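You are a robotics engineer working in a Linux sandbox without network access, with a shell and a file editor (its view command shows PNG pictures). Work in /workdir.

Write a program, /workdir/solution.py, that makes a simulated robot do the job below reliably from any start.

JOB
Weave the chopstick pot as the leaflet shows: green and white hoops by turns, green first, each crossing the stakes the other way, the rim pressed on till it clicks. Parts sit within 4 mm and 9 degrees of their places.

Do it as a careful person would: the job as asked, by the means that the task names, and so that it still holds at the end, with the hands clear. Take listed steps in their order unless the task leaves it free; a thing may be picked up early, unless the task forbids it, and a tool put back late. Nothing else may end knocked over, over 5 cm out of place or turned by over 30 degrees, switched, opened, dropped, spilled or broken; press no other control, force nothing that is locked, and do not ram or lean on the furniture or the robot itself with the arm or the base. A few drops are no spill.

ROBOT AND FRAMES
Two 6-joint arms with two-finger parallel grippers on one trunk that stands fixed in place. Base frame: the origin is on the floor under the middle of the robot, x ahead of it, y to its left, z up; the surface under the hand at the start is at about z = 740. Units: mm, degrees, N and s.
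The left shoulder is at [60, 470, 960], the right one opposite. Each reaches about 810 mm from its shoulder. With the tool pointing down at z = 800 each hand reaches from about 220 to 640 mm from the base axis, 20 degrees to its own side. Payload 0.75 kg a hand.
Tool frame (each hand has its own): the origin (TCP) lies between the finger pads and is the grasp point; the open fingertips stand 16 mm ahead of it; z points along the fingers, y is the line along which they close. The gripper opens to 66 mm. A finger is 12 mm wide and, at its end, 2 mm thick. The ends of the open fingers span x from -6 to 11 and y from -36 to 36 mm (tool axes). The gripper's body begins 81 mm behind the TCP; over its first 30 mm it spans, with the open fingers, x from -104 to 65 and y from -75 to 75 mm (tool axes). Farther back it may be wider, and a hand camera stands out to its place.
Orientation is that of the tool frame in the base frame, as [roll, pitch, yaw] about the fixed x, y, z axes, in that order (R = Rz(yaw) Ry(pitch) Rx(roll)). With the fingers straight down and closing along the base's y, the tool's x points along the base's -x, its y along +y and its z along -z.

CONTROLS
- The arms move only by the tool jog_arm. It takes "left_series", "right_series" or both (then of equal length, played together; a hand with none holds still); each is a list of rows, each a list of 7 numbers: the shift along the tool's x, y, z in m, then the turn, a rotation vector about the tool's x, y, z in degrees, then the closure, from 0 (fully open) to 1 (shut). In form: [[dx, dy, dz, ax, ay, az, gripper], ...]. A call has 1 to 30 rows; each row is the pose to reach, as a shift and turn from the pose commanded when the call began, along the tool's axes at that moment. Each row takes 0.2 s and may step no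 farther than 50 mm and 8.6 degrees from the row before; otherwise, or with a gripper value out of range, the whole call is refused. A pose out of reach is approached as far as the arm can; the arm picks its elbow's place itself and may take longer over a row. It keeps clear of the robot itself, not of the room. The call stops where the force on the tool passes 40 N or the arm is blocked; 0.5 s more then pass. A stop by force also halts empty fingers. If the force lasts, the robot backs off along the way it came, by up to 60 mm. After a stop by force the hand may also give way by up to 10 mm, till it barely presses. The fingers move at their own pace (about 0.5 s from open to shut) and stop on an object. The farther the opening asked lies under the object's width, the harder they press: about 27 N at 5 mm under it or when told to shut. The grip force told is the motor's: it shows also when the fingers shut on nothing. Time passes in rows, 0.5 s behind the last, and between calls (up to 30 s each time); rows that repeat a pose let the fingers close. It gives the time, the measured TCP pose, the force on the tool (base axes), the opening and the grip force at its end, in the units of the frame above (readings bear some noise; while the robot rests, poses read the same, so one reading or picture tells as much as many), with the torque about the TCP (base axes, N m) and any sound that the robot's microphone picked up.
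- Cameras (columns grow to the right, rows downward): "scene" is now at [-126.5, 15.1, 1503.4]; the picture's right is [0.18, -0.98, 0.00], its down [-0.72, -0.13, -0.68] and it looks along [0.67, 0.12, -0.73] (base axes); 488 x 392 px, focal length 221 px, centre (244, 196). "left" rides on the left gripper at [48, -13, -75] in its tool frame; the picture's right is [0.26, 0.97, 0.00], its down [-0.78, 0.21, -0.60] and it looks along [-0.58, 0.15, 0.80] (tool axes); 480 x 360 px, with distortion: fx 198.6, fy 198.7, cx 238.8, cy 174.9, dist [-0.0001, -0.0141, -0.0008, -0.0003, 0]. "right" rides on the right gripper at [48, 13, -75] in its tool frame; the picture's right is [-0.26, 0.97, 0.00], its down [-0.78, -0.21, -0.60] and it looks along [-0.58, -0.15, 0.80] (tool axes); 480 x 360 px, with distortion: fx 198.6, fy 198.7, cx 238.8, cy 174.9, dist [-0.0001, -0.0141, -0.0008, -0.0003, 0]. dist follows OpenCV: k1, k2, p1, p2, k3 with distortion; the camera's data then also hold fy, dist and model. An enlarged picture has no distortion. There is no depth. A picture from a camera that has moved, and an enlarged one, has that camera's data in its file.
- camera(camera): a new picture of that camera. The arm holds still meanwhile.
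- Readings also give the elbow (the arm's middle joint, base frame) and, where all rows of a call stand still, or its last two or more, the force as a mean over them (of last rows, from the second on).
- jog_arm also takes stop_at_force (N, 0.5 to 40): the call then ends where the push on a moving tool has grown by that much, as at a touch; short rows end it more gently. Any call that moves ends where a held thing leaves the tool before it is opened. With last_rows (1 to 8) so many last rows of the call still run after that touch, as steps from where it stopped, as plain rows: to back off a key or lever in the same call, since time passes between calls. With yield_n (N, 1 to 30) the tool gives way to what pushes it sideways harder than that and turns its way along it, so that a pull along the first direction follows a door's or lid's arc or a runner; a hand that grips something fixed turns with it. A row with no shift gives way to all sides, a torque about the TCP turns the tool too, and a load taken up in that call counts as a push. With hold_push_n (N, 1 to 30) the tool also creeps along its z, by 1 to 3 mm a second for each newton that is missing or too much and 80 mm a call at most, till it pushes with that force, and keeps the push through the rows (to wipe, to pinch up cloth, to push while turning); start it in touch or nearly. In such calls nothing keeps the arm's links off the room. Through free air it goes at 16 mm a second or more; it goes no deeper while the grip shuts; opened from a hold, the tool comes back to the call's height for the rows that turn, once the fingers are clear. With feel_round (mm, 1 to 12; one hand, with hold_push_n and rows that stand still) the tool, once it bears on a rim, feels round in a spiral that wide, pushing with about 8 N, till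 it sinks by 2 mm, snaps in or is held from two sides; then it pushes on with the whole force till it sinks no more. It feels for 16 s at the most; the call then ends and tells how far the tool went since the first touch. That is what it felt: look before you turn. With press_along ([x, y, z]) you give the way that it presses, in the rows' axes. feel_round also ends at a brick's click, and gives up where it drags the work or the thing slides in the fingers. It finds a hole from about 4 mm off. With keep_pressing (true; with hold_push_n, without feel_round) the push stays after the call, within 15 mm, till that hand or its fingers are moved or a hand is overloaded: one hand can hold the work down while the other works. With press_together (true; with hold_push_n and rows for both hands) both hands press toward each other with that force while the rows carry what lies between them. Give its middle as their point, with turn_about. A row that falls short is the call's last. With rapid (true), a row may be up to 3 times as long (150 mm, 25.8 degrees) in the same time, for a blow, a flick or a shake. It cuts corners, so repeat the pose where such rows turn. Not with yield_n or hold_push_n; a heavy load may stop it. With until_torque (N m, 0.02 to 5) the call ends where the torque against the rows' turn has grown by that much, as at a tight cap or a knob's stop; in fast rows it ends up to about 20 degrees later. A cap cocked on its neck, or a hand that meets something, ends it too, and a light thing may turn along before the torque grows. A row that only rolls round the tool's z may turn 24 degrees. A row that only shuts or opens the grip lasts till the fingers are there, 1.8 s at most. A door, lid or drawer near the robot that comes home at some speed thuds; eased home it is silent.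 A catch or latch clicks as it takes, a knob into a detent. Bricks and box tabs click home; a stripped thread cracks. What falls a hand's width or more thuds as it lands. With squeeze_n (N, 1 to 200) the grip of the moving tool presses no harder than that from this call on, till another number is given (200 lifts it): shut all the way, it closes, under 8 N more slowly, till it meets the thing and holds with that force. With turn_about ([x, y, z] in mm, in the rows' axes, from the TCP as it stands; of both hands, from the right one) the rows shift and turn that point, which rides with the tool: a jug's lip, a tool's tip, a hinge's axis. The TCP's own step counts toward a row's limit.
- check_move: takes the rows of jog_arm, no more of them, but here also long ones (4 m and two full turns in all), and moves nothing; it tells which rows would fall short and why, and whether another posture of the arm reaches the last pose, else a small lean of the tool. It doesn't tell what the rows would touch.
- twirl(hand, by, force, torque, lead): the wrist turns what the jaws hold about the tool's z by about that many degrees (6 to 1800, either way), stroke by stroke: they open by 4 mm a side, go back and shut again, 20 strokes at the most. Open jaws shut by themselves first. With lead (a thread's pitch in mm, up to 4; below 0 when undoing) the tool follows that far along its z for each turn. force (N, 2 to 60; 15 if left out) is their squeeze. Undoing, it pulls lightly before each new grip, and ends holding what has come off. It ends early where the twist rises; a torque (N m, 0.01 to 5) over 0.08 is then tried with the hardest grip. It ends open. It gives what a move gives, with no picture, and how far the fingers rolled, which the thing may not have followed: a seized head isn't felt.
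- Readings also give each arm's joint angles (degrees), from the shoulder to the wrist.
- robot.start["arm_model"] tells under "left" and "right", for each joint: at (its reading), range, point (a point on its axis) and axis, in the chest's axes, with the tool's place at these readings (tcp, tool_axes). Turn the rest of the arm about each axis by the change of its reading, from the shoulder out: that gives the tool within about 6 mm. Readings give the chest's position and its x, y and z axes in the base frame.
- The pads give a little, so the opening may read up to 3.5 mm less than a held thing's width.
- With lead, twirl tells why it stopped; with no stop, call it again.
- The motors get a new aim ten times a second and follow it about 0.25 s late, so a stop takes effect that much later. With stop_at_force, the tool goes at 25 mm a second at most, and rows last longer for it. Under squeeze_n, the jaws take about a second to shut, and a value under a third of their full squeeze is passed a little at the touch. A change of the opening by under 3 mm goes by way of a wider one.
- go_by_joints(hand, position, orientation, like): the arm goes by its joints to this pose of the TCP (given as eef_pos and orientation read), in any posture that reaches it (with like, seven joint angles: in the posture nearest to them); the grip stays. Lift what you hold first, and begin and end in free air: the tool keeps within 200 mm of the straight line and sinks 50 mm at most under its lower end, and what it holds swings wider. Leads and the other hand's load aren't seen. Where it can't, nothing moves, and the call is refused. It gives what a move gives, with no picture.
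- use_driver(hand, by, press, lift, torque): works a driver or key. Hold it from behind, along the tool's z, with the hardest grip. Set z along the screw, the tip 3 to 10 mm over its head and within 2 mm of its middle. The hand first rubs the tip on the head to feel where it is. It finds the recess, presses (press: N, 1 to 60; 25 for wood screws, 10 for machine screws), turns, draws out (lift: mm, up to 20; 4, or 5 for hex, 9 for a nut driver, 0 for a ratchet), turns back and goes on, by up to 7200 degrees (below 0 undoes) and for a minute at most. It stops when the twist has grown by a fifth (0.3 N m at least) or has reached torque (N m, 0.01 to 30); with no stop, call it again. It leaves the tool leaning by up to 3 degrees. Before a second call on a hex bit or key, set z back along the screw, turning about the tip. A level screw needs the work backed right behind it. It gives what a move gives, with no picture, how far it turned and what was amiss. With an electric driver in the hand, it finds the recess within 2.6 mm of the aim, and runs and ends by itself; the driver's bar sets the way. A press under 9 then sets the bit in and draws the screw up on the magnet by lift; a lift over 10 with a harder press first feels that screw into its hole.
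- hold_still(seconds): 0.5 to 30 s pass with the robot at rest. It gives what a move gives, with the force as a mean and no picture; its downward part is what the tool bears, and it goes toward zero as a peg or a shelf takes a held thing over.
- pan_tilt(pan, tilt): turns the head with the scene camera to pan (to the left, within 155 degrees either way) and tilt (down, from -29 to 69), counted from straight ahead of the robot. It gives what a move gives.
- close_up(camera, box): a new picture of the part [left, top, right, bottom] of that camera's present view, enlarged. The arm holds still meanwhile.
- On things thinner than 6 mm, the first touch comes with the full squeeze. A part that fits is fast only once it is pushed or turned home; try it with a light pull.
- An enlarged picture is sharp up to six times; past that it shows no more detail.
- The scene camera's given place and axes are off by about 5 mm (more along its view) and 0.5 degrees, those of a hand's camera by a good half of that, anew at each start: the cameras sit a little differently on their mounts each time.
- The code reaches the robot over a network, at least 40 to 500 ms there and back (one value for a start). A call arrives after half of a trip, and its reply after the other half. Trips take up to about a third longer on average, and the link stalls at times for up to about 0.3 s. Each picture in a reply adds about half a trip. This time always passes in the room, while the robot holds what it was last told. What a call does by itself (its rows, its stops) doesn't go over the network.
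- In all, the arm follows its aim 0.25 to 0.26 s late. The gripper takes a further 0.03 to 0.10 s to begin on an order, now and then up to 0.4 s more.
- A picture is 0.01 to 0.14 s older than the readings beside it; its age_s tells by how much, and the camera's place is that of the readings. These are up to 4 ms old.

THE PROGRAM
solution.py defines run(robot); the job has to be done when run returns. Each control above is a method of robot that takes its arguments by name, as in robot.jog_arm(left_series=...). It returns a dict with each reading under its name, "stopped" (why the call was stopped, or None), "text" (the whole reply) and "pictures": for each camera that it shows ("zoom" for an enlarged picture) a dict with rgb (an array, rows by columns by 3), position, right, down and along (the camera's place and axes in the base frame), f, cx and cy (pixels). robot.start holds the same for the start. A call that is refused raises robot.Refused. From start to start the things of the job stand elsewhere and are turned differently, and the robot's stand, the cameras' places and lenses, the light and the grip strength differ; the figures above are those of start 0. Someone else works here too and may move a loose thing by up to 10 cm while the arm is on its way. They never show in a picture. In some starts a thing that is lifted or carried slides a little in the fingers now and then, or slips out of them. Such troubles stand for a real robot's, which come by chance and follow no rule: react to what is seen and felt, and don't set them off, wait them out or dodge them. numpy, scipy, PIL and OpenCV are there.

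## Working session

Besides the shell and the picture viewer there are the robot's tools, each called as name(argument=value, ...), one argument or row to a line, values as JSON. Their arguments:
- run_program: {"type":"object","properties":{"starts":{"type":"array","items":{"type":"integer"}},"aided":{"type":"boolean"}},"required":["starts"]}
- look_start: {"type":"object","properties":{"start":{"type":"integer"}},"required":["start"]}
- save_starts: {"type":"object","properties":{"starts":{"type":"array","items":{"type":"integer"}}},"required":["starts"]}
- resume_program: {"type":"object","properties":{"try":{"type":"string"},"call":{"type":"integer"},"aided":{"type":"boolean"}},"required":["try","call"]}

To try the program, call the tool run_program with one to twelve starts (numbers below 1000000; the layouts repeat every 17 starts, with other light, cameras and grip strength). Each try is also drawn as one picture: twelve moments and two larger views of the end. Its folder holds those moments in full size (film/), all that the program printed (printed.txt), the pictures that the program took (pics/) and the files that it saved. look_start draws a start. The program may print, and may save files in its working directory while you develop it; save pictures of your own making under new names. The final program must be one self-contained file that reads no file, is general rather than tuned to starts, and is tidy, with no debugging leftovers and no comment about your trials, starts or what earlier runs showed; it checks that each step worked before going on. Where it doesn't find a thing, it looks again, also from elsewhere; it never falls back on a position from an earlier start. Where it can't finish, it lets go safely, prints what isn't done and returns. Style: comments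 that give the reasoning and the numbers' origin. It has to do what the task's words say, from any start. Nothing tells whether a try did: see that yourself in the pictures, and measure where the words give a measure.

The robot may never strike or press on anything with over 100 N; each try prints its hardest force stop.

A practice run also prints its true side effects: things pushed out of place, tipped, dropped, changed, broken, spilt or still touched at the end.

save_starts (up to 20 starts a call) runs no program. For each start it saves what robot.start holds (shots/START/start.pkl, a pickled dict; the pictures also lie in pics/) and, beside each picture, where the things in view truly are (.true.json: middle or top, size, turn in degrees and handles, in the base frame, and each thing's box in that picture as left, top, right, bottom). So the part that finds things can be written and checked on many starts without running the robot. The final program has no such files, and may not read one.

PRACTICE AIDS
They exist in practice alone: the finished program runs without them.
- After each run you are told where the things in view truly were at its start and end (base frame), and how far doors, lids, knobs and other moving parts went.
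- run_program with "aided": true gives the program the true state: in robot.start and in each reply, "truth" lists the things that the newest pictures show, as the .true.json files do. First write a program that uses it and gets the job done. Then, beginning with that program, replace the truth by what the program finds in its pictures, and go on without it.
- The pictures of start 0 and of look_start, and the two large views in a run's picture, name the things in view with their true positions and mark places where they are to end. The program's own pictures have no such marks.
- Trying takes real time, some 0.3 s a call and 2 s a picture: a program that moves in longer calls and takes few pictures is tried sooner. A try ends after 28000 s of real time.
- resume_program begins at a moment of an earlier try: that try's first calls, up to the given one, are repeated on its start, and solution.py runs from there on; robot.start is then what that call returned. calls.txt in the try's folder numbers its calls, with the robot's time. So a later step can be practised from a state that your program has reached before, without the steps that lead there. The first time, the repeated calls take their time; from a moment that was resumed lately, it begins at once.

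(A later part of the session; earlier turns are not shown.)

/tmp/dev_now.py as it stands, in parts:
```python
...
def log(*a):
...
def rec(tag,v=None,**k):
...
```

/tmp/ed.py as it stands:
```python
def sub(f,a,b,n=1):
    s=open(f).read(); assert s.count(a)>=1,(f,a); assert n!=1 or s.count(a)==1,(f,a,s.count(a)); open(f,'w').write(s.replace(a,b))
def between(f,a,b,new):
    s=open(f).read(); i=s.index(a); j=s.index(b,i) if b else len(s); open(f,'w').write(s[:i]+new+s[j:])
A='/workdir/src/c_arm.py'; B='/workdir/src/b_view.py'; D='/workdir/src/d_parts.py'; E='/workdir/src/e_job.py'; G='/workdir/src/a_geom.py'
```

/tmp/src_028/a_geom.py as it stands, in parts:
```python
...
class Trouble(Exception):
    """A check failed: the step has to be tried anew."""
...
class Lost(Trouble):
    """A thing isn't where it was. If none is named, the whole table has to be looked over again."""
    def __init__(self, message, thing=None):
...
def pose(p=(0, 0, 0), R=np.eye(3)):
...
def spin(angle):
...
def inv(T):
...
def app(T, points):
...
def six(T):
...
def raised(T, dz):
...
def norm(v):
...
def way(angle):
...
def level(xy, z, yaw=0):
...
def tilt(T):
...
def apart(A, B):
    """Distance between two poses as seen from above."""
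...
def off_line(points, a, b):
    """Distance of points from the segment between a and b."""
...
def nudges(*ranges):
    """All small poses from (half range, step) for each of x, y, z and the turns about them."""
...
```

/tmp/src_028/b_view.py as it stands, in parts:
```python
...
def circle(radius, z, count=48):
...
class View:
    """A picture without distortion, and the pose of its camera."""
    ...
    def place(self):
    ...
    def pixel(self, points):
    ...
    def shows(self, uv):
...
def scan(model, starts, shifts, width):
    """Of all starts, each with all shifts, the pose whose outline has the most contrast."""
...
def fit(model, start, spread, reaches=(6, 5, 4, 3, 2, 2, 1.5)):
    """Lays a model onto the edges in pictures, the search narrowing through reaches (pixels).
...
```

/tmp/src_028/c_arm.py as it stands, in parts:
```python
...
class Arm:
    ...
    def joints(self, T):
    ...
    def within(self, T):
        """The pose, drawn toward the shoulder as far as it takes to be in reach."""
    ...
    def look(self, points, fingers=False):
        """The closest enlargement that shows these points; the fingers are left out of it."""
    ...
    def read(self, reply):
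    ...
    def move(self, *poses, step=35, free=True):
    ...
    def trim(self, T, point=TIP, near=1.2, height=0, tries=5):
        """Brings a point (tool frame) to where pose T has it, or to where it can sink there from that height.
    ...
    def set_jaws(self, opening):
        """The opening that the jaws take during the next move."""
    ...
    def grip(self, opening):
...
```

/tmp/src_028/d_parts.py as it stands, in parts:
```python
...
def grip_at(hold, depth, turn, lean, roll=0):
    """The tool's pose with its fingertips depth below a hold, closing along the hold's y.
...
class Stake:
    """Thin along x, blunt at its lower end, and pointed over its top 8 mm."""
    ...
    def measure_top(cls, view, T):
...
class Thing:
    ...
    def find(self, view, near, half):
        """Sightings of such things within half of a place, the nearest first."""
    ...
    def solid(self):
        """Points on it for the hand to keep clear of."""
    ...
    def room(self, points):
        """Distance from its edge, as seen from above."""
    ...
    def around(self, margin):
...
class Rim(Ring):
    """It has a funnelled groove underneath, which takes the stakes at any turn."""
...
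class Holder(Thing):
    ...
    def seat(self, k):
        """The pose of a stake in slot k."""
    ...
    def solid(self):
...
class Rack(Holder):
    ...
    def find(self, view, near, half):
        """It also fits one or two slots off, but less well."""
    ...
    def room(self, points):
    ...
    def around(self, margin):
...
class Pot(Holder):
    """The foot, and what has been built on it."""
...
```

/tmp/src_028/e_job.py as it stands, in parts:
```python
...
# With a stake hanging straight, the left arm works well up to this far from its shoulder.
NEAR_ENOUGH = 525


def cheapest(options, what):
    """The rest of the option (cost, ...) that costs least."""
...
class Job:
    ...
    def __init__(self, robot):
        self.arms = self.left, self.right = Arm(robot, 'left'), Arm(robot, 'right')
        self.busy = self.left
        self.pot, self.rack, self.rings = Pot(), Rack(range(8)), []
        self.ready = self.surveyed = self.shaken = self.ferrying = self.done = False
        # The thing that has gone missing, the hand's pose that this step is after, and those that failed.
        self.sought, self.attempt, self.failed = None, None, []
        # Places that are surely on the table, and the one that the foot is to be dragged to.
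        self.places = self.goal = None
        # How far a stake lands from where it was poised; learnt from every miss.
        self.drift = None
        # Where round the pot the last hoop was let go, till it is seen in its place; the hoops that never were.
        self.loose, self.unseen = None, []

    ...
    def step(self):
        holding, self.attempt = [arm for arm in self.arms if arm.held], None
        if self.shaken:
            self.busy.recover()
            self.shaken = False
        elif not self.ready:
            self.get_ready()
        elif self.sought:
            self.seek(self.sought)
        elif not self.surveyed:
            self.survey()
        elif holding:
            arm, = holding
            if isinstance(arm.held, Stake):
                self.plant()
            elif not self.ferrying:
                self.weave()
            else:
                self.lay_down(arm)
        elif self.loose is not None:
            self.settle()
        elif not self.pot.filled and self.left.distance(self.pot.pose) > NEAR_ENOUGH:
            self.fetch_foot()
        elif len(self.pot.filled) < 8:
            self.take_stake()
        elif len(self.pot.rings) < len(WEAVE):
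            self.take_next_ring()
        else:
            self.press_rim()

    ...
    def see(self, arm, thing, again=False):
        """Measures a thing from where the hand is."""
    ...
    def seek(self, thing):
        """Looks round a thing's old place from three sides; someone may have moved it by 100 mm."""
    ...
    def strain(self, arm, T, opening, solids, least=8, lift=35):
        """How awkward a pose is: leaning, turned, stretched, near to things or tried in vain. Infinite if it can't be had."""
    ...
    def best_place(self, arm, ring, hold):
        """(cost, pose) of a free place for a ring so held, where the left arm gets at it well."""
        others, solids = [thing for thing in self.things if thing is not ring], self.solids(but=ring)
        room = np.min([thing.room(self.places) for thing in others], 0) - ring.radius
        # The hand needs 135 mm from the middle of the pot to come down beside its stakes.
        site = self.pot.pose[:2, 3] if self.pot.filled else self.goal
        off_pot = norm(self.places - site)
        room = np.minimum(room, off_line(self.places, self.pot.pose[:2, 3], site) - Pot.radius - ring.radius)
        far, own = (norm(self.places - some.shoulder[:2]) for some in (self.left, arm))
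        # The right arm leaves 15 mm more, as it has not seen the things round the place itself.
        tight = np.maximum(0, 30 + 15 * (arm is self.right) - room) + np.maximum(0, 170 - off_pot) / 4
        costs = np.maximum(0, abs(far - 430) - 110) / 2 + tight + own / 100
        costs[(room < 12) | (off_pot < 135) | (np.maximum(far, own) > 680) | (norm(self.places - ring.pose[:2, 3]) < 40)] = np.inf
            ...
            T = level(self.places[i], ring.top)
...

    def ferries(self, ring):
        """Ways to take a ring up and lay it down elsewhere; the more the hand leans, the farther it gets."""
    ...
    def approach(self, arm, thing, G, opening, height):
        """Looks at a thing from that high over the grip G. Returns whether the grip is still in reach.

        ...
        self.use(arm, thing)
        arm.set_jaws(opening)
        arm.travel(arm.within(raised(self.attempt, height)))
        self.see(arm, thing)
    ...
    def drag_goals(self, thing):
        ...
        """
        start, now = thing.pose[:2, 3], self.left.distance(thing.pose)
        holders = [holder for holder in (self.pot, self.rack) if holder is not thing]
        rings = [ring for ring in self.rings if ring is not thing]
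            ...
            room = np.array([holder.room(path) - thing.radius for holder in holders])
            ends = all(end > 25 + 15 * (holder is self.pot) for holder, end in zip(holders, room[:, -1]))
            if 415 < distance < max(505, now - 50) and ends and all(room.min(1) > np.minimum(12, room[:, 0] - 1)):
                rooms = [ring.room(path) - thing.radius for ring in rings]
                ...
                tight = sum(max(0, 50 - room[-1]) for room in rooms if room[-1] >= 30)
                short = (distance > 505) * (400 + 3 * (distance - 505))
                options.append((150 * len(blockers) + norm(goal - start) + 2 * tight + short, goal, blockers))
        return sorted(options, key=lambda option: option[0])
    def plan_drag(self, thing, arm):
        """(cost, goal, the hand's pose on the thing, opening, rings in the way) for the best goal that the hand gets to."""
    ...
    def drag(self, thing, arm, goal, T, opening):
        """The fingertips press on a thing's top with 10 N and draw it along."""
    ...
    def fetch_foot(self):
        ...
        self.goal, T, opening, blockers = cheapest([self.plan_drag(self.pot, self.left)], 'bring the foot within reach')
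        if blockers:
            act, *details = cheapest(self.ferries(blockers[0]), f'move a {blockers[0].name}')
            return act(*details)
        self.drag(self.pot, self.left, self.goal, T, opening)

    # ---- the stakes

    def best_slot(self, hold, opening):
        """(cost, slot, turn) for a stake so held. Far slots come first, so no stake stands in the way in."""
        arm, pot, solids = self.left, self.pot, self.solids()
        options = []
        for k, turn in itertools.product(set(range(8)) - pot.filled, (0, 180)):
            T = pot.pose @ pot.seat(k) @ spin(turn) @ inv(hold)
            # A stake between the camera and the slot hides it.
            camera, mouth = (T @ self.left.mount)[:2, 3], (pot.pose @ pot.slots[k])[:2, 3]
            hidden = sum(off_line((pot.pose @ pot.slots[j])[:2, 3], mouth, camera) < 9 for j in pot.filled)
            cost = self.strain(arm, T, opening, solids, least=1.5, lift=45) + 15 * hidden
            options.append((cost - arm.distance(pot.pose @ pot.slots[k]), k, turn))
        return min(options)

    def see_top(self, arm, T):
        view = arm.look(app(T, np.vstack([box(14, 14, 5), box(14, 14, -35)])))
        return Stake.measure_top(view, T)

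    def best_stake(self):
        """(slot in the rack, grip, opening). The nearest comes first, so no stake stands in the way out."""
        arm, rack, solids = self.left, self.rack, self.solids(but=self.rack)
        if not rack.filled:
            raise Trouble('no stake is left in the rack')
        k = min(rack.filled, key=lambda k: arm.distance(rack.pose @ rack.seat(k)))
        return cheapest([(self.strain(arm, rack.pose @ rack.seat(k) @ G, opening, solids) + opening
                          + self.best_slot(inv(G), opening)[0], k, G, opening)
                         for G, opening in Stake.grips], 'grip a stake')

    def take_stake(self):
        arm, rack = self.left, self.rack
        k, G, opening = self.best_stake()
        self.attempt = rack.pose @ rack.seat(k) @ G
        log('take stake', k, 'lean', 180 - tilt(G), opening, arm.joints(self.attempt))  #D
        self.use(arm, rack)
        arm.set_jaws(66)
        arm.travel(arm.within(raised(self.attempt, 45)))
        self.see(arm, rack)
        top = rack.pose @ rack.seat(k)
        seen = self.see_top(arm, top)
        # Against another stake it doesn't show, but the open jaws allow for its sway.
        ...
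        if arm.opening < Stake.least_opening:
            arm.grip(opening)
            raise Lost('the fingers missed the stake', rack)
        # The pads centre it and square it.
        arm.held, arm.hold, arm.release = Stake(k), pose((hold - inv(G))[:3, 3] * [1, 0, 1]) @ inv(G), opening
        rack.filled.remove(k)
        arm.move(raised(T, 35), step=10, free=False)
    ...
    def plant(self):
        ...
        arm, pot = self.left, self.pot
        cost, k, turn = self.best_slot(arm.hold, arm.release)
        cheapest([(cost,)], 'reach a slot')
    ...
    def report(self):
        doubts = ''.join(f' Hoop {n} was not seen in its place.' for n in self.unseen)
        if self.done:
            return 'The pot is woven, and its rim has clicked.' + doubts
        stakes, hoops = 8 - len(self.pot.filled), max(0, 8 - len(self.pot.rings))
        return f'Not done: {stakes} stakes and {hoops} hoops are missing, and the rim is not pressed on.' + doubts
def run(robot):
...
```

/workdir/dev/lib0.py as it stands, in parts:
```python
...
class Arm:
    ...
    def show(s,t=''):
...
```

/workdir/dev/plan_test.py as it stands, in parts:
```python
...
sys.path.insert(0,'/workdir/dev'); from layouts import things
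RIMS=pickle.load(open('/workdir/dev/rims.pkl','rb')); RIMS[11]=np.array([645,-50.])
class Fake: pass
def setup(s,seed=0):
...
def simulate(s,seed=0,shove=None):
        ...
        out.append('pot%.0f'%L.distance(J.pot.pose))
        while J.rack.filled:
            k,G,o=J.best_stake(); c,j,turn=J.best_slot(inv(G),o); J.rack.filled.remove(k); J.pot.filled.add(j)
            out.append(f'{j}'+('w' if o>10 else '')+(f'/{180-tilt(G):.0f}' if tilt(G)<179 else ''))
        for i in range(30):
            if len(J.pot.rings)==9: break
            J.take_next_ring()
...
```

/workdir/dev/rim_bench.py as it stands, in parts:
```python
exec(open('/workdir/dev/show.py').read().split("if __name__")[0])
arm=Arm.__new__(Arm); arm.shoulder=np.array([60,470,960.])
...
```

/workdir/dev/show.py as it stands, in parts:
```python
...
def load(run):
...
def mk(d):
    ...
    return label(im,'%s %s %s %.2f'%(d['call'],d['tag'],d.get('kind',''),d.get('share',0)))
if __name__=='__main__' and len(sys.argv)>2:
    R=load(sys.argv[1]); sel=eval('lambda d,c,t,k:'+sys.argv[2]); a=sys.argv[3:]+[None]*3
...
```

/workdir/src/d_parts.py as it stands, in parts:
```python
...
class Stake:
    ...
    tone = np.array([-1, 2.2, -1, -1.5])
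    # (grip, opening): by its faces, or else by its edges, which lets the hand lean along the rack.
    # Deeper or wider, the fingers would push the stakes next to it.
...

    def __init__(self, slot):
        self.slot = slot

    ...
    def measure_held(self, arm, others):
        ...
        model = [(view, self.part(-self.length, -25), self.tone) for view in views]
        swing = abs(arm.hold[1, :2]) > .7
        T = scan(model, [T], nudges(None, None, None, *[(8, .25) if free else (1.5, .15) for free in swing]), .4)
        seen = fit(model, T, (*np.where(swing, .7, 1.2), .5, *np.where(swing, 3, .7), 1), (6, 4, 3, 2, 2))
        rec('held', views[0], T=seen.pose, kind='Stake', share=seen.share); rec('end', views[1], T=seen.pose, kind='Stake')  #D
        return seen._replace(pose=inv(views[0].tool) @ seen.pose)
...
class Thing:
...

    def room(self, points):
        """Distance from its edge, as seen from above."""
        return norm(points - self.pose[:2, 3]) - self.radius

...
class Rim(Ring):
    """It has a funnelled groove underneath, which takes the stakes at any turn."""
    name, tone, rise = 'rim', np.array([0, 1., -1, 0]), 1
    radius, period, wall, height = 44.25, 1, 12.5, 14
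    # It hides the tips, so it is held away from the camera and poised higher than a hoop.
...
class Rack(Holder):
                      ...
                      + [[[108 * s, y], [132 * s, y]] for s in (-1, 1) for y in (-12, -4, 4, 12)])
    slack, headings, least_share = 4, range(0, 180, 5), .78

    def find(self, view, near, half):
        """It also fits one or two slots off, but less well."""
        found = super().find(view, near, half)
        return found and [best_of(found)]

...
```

```bash
cd /workdir && python3 - <<'PY'
exec(open('/tmp/ed.py').read())
between(D,"    # (grip, opening): by its faces","\n    def __init__(self, slot):",
'''    # It is taken by its faces. Deeper or wider, the fingers would push the stakes next to it.
    grips = [grip_at(spin(90), 20, turn, lean) for turn in (0, 180) for lean in (0, -9, 9, -18, 18)]
    opening = 10
''')
between(D,"        swing = abs(arm.hold[1, :2]) > .7","        rec('held', views[0]",
'''        T = scan(model, [T], nudges(None, None, None, (8, .25), (1.5, .15)), .4)
        seen = fit(model, T, (.7, 1.2, .5, 3, .7, 1), (6, 4, 3, 2, 2))
''')
sub(D,'''    slack, headings, least_share = 4, range(0, 180, 5), .78
''','''    slack, headings, least_share = 4, range(0, 180, 5), .78
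    # To slide it, the fingers take it across, halfway down its sides; it is 44 mm wide.
    grips = [grip_at(pose([x, 0, 0]), 14, turn, lean)
             for x in range(-100, 101, 20) for turn in (0, 180) for lean in (0, -10, -20, -30)]
    opening, least_opening = 62, 38
''')
sub(D,'''    def room(self, points):
        return off_line(points, *app(self.pose, [[-100, 0, 0], [100, 0, 0]])[:, :2]) - 25
''','''    def room(self, points, T=None):
        """Distance from its edge; given a pose, from its edge there."""
        return off_line(points, *app(self.pose if T is None else T, [[-100, 0, 0], [100, 0, 0]])[:, :2]) - 25
''')
sub(E,'''NEAR_ENOUGH = 525
''','''NEAR_ENOUGH = 525
# It lifts a stake straight out of the rack up to 571 mm from there; 6 mm are left for the sighting's error.
STAKE_REACH = 565
''')
sub(E,'''        # Places that are surely on the table, and the one that the foot is to be dragged to.
        self.places = self.goal = None
''','''        # Places that are surely on the table, the one that the foot is to be dragged to, and where the rack was slid from.
        self.places = self.goal = self.home = None
''')
sub(E,'''        elif len(self.pot.filled) < 8:
            self.take_stake()
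''','''        elif len(self.pot.filled) < 8:
            self.take_stake()
        elif self.home is not None:
            self.return_rack()
''')
sub(E,'''        room = np.minimum(room, off_line(self.places, self.pot.pose[:2, 3], site) - Pot.radius - ring.radius)
''','''        room = np.min([room, off_line(self.places, self.pot.pose[:2, 3], site) - Pot.radius - ring.radius,
                       self.rack.room(self.places, self.berth) - ring.radius], 0)
''')
sub(E,'''            ends = all(end > 25 + 15 * (holder is self.pot) for holder, end in zip(holders, room[:, -1]))
''','''            ends = (all(end > 25 + 15 * (holder is self.pot) for holder, end in zip(holders, room[:, -1]))
                    and self.rack.room(goal, berth) - thing.radius > 25)
''')
sub(E,'''        start, now = thing.pose[:2, 3], self.left.distance(thing.pose)
''','''        start, now, berth = thing.pose[:2, 3], self.left.distance(thing.pose), self.berth
''')
between(E,"        if blockers:\n            act, *details = cheapest(self.ferries(blockers[0])","    # ---- the stakes",
'''        if blockers:
            return self.clear_away(blockers[0])
        self.drag(self.pot, self.left, self.goal, T, opening)

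    def clear_away(self, ring):
        act, *details = cheapest(self.ferries(ring), f'move a {ring.name}')
        act(*details)

    @property
    def berth(self):
        """Where the rack has to go: along its length till its last stake is 15 mm within reach, and home when empty."""
        rack = self.rack
        if not rack.filled:
            return rack.pose if self.home is None else self.home
        along, across, _ = app(inv(rack.pose), self.left.shoulder)
        over = abs(along) + rack.slots[-1][0, 3] - np.sqrt(max(0, (STAKE_REACH - 15) ** 2 - across ** 2))
        return rack.pose @ pose([np.sign(along) * max(0, over), 0, 0])

    def slide_rack(self):
        """Slides the rack over the table to its berth, once the hoops are out of its way."""
        arm, rack = self.left, self.rack
        blockers = [ring for ring in self.rings if rack.room(ring.pose[:2, 3], self.berth) - ring.radius < 10]
        if blockers:
            return self.clear_away(blockers[0])
        others, own = self.solids(but=rack), app(inv(rack.pose), rack.solid())
        stakes = own[own[:, 2] > 5]
        # The nearer to its middle it is held, the less it slews.
        G, = cheapest([(max(self.strain(arm, T @ G, rack.opening, np.vstack([others, app(T, stakes)]))
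                            for T in (rack.pose, self.berth)) + abs(G[0, 3]) / 10, G)
                       for G in rack.grips], 'grip the rack')
        log('slide', six(rack.pose), six(self.berth), six(G))  #D
        if not self.approach(arm, rack, G, rack.opening, 70):
            return
        arm.move(raised(rack.pose @ G, 28), step=15)
        self.see(arm, rack)
        old, goal = rack.level(rack.pose), rack.level(self.berth)
        self.home = old if self.home is None else self.home
        arm.trim(raised(old @ G, 24), near=2)
        arm.move(old @ G, step=8)
        arm.grip(0)
        hold = inv(arm.tool) @ old
        log('  at', six(hold @ G), arm.opening, arm.force); rec('slide', arm.look(rack.around(20)))  #D
        if arm.opening > rack.least_opening:
            arm.move(goal @ inv(hold), step=7, free=False)
        log('  slid', six(inv(goal) @ arm.tool @ hold), arm.opening, arm.force); rec('slide', arm.look(rack.around(60)))  #D
        rack.pose = rack.level(arm.tool @ hold)
        arm.grip(rack.opening)
        arm.move(arm.within(raised(arm.tool, 35)), step=12, free=False)
        self.seek(rack)
        if apart(rack.pose, goal) > apart(old, goal) / 2:
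            raise Trouble('the rack has not come along')

    def return_rack(self):
        """It counts as home within 15 mm; two sightings of the same place differ by up to 10."""
        if apart(self.rack.pose, self.home) > 15:
            self.slide_rack()
        else:
            self.home = None

''')
between(E,"    def best_slot(self, hold, opening):","        arm, pot, solids",
'''    def best_slot(self, hold):
        """(cost, slot, turn) for a stake so held. Far slots come first, so no stake stands in the way in."""
''')
sub(E,"cost = self.strain(arm, T, opening, solids, least=1.5, lift=45) + 15 * hidden","cost = self.strain(arm, T, Stake.opening, solids, least=1.5, lift=45) + 15 * hidden")
between(E,"    def best_stake(self):","        self.attempt = rack.pose @ rack.seat(k) @ G",
'''    def take_stake(self):
        """The nearest comes first, so no stake stands in the way out."""
        arm, rack, solids = self.left, self.rack, self.solids(but=self.rack)
        if not rack.filled:
            raise Trouble('no stake is left in the rack')
        distance, k = min((arm.distance(rack.pose @ rack.seat(k)), k) for k in rack.filled)
        if distance > STAKE_REACH:
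            return self.slide_rack()
        G, = cheapest([(self.strain(arm, rack.pose @ rack.seat(k) @ G, Stake.opening, solids) + self.best_slot(inv(G))[0], G)
                       for G in Stake.grips], 'grip a stake')
''')
sub(E,"180 - tilt(G), opening, arm.joints(self.attempt))  #D","180 - tilt(G), 10, arm.joints(self.attempt))  #D")
sub(E,"        arm.set_jaws(opening)\n        arm.move(raised(T, 28), step=15)","        arm.set_jaws(Stake.opening)\n        arm.move(raised(T, 28), step=15)")
sub(E,"            arm.grip(opening)\n            raise Lost('the fingers missed the stake', rack)","            arm.grip(Stake.opening)\n            raise Lost('the fingers missed the stake', rack)")
sub(E,"@ inv(G), opening\n        rack.filled.remove(k)","@ inv(G), Stake.opening\n        rack.filled.remove(k)")
sub(E,"self.best_slot(arm.hold, arm.release)","self.best_slot(arm.hold)")
sub(E,"        return Stake.measure_top(view, T)\n","        seen = Stake.measure_top(view, T); rec('top', view, T=seen.pose, kind='Stake', share=seen.share); log('    top', six(inv(T) @ seen.pose), round(seen.share, 2))  #D\n        return Stake.measure_top(view, T)\n")
PY
cat /tmp/bash_jobs.1000/443e6e28ef57/stdout
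```

```text
2
```

```bash
cd /workdir && python3 - <<'PY'
exec(open('/tmp/ed.py').read())
sub(E,"            return rack.pose if self.home is None else self.home\n","            return rack.pose if self.home is None else pose((self.home - rack.pose)[:3, 3]) @ rack.pose\n")
sub(E,"        if apart(rack.pose, goal) > apart(old, goal) / 2:\n","        if apart(rack.pose, goal) > 20:\n")
sub(E,'''        doubts = ''.join(f' Hoop {n} was not seen in its place.' for n in self.unseen)
''','''        doubts = ''.join(f' Hoop {n} was not seen in its place.' for n in self.unseen)
        if self.home is not None:
            doubts += ' The rack is not back in its place.'
''')
P='/workdir/dev/plan_test.py'
between(P,"        while J.rack.filled:","        for i in range(30):\n            if len(J.pot.rings)==9",
'''        class Go(Exception): pass
        def approach(arm,thing,G,opening,height):
            goal=J.berth; out.append(f'slide{apart(goal,thing.pose):.0f}@{G[0,3]:.0f}/{180-tilt(G):.0f}')
            if J.home is None: J.home=thing.pose
            thing.pose=goal; return False
        def use(arm,thing=None): raise Go()
        J.approach=approach; J.use=use
        for i in range(30):
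            if not J.rack.filled: break
            try: J.take_stake()
            except Go:
                k=min(J.rack.filled,key=lambda k:L.distance(J.rack.pose@J.rack.seat(k))); G=inv(J.rack.pose@J.rack.seat(k))@J.attempt
                c,j,turn=J.best_slot(inv(G)); J.rack.filled.remove(k); J.pot.filled.add(j)
                out.append(f'{j}'+(f'/{180-tilt(G):.0f}' if tilt(G)<179 else ''))
        for i in range(5):
            if J.home is not None: J.return_rack()
''')
PY
sleep 200; cat /tmp/bash_jobs.1000/443e6e28ef57/stdout
```

```text
2
```

```bash
top -bn1 | head -12; cat /tmp/bash_jobs.1000/443e6e28ef57/stderr
```

```text
top - 08:08:44 up 14:33,  0 users,  load average: 2.08, 1.99, 1.37
Tasks: 76 total, 3 running, 73 sleep, 0 d-sleep, 0 stopped, 0 zombie
%Cpu(s): 97.7 us,  2.3 sy,  0.0 ni,  0.0 id,  0.0 wa,  0.0 hi,  0.0 si,  0.0 st 
MiB Mem :   3987.3 total,   3299.9 free,    594.7 used,    345.6 buff/cache     
MiB Swap:      0.0 total,      0.0 free,      0.0 used.   3392.6 avail Mem 

  PID USER      PR  NI    VIRT    RES    SHR S  %CPU  %MEM     TIME+ COMMAND
12124 agent     20   0  580104 200608  20476 R  95.5   4.9  14:40.63 python3.13
12125 agent     20   0  579768 200400  20476 R  95.5   4.9  14:52.28 python3.13
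    1 root      10 -10   70028  14892  10048 S   4.8   0.4   5:56.73 process_a+
12051 root      20   0       0      0      0 I   4.8   0.0   0:04.81 kdamond.0
    2 root      20   0       0      0      0 S   0.0   0.0   0:00.01 kthreadd
```

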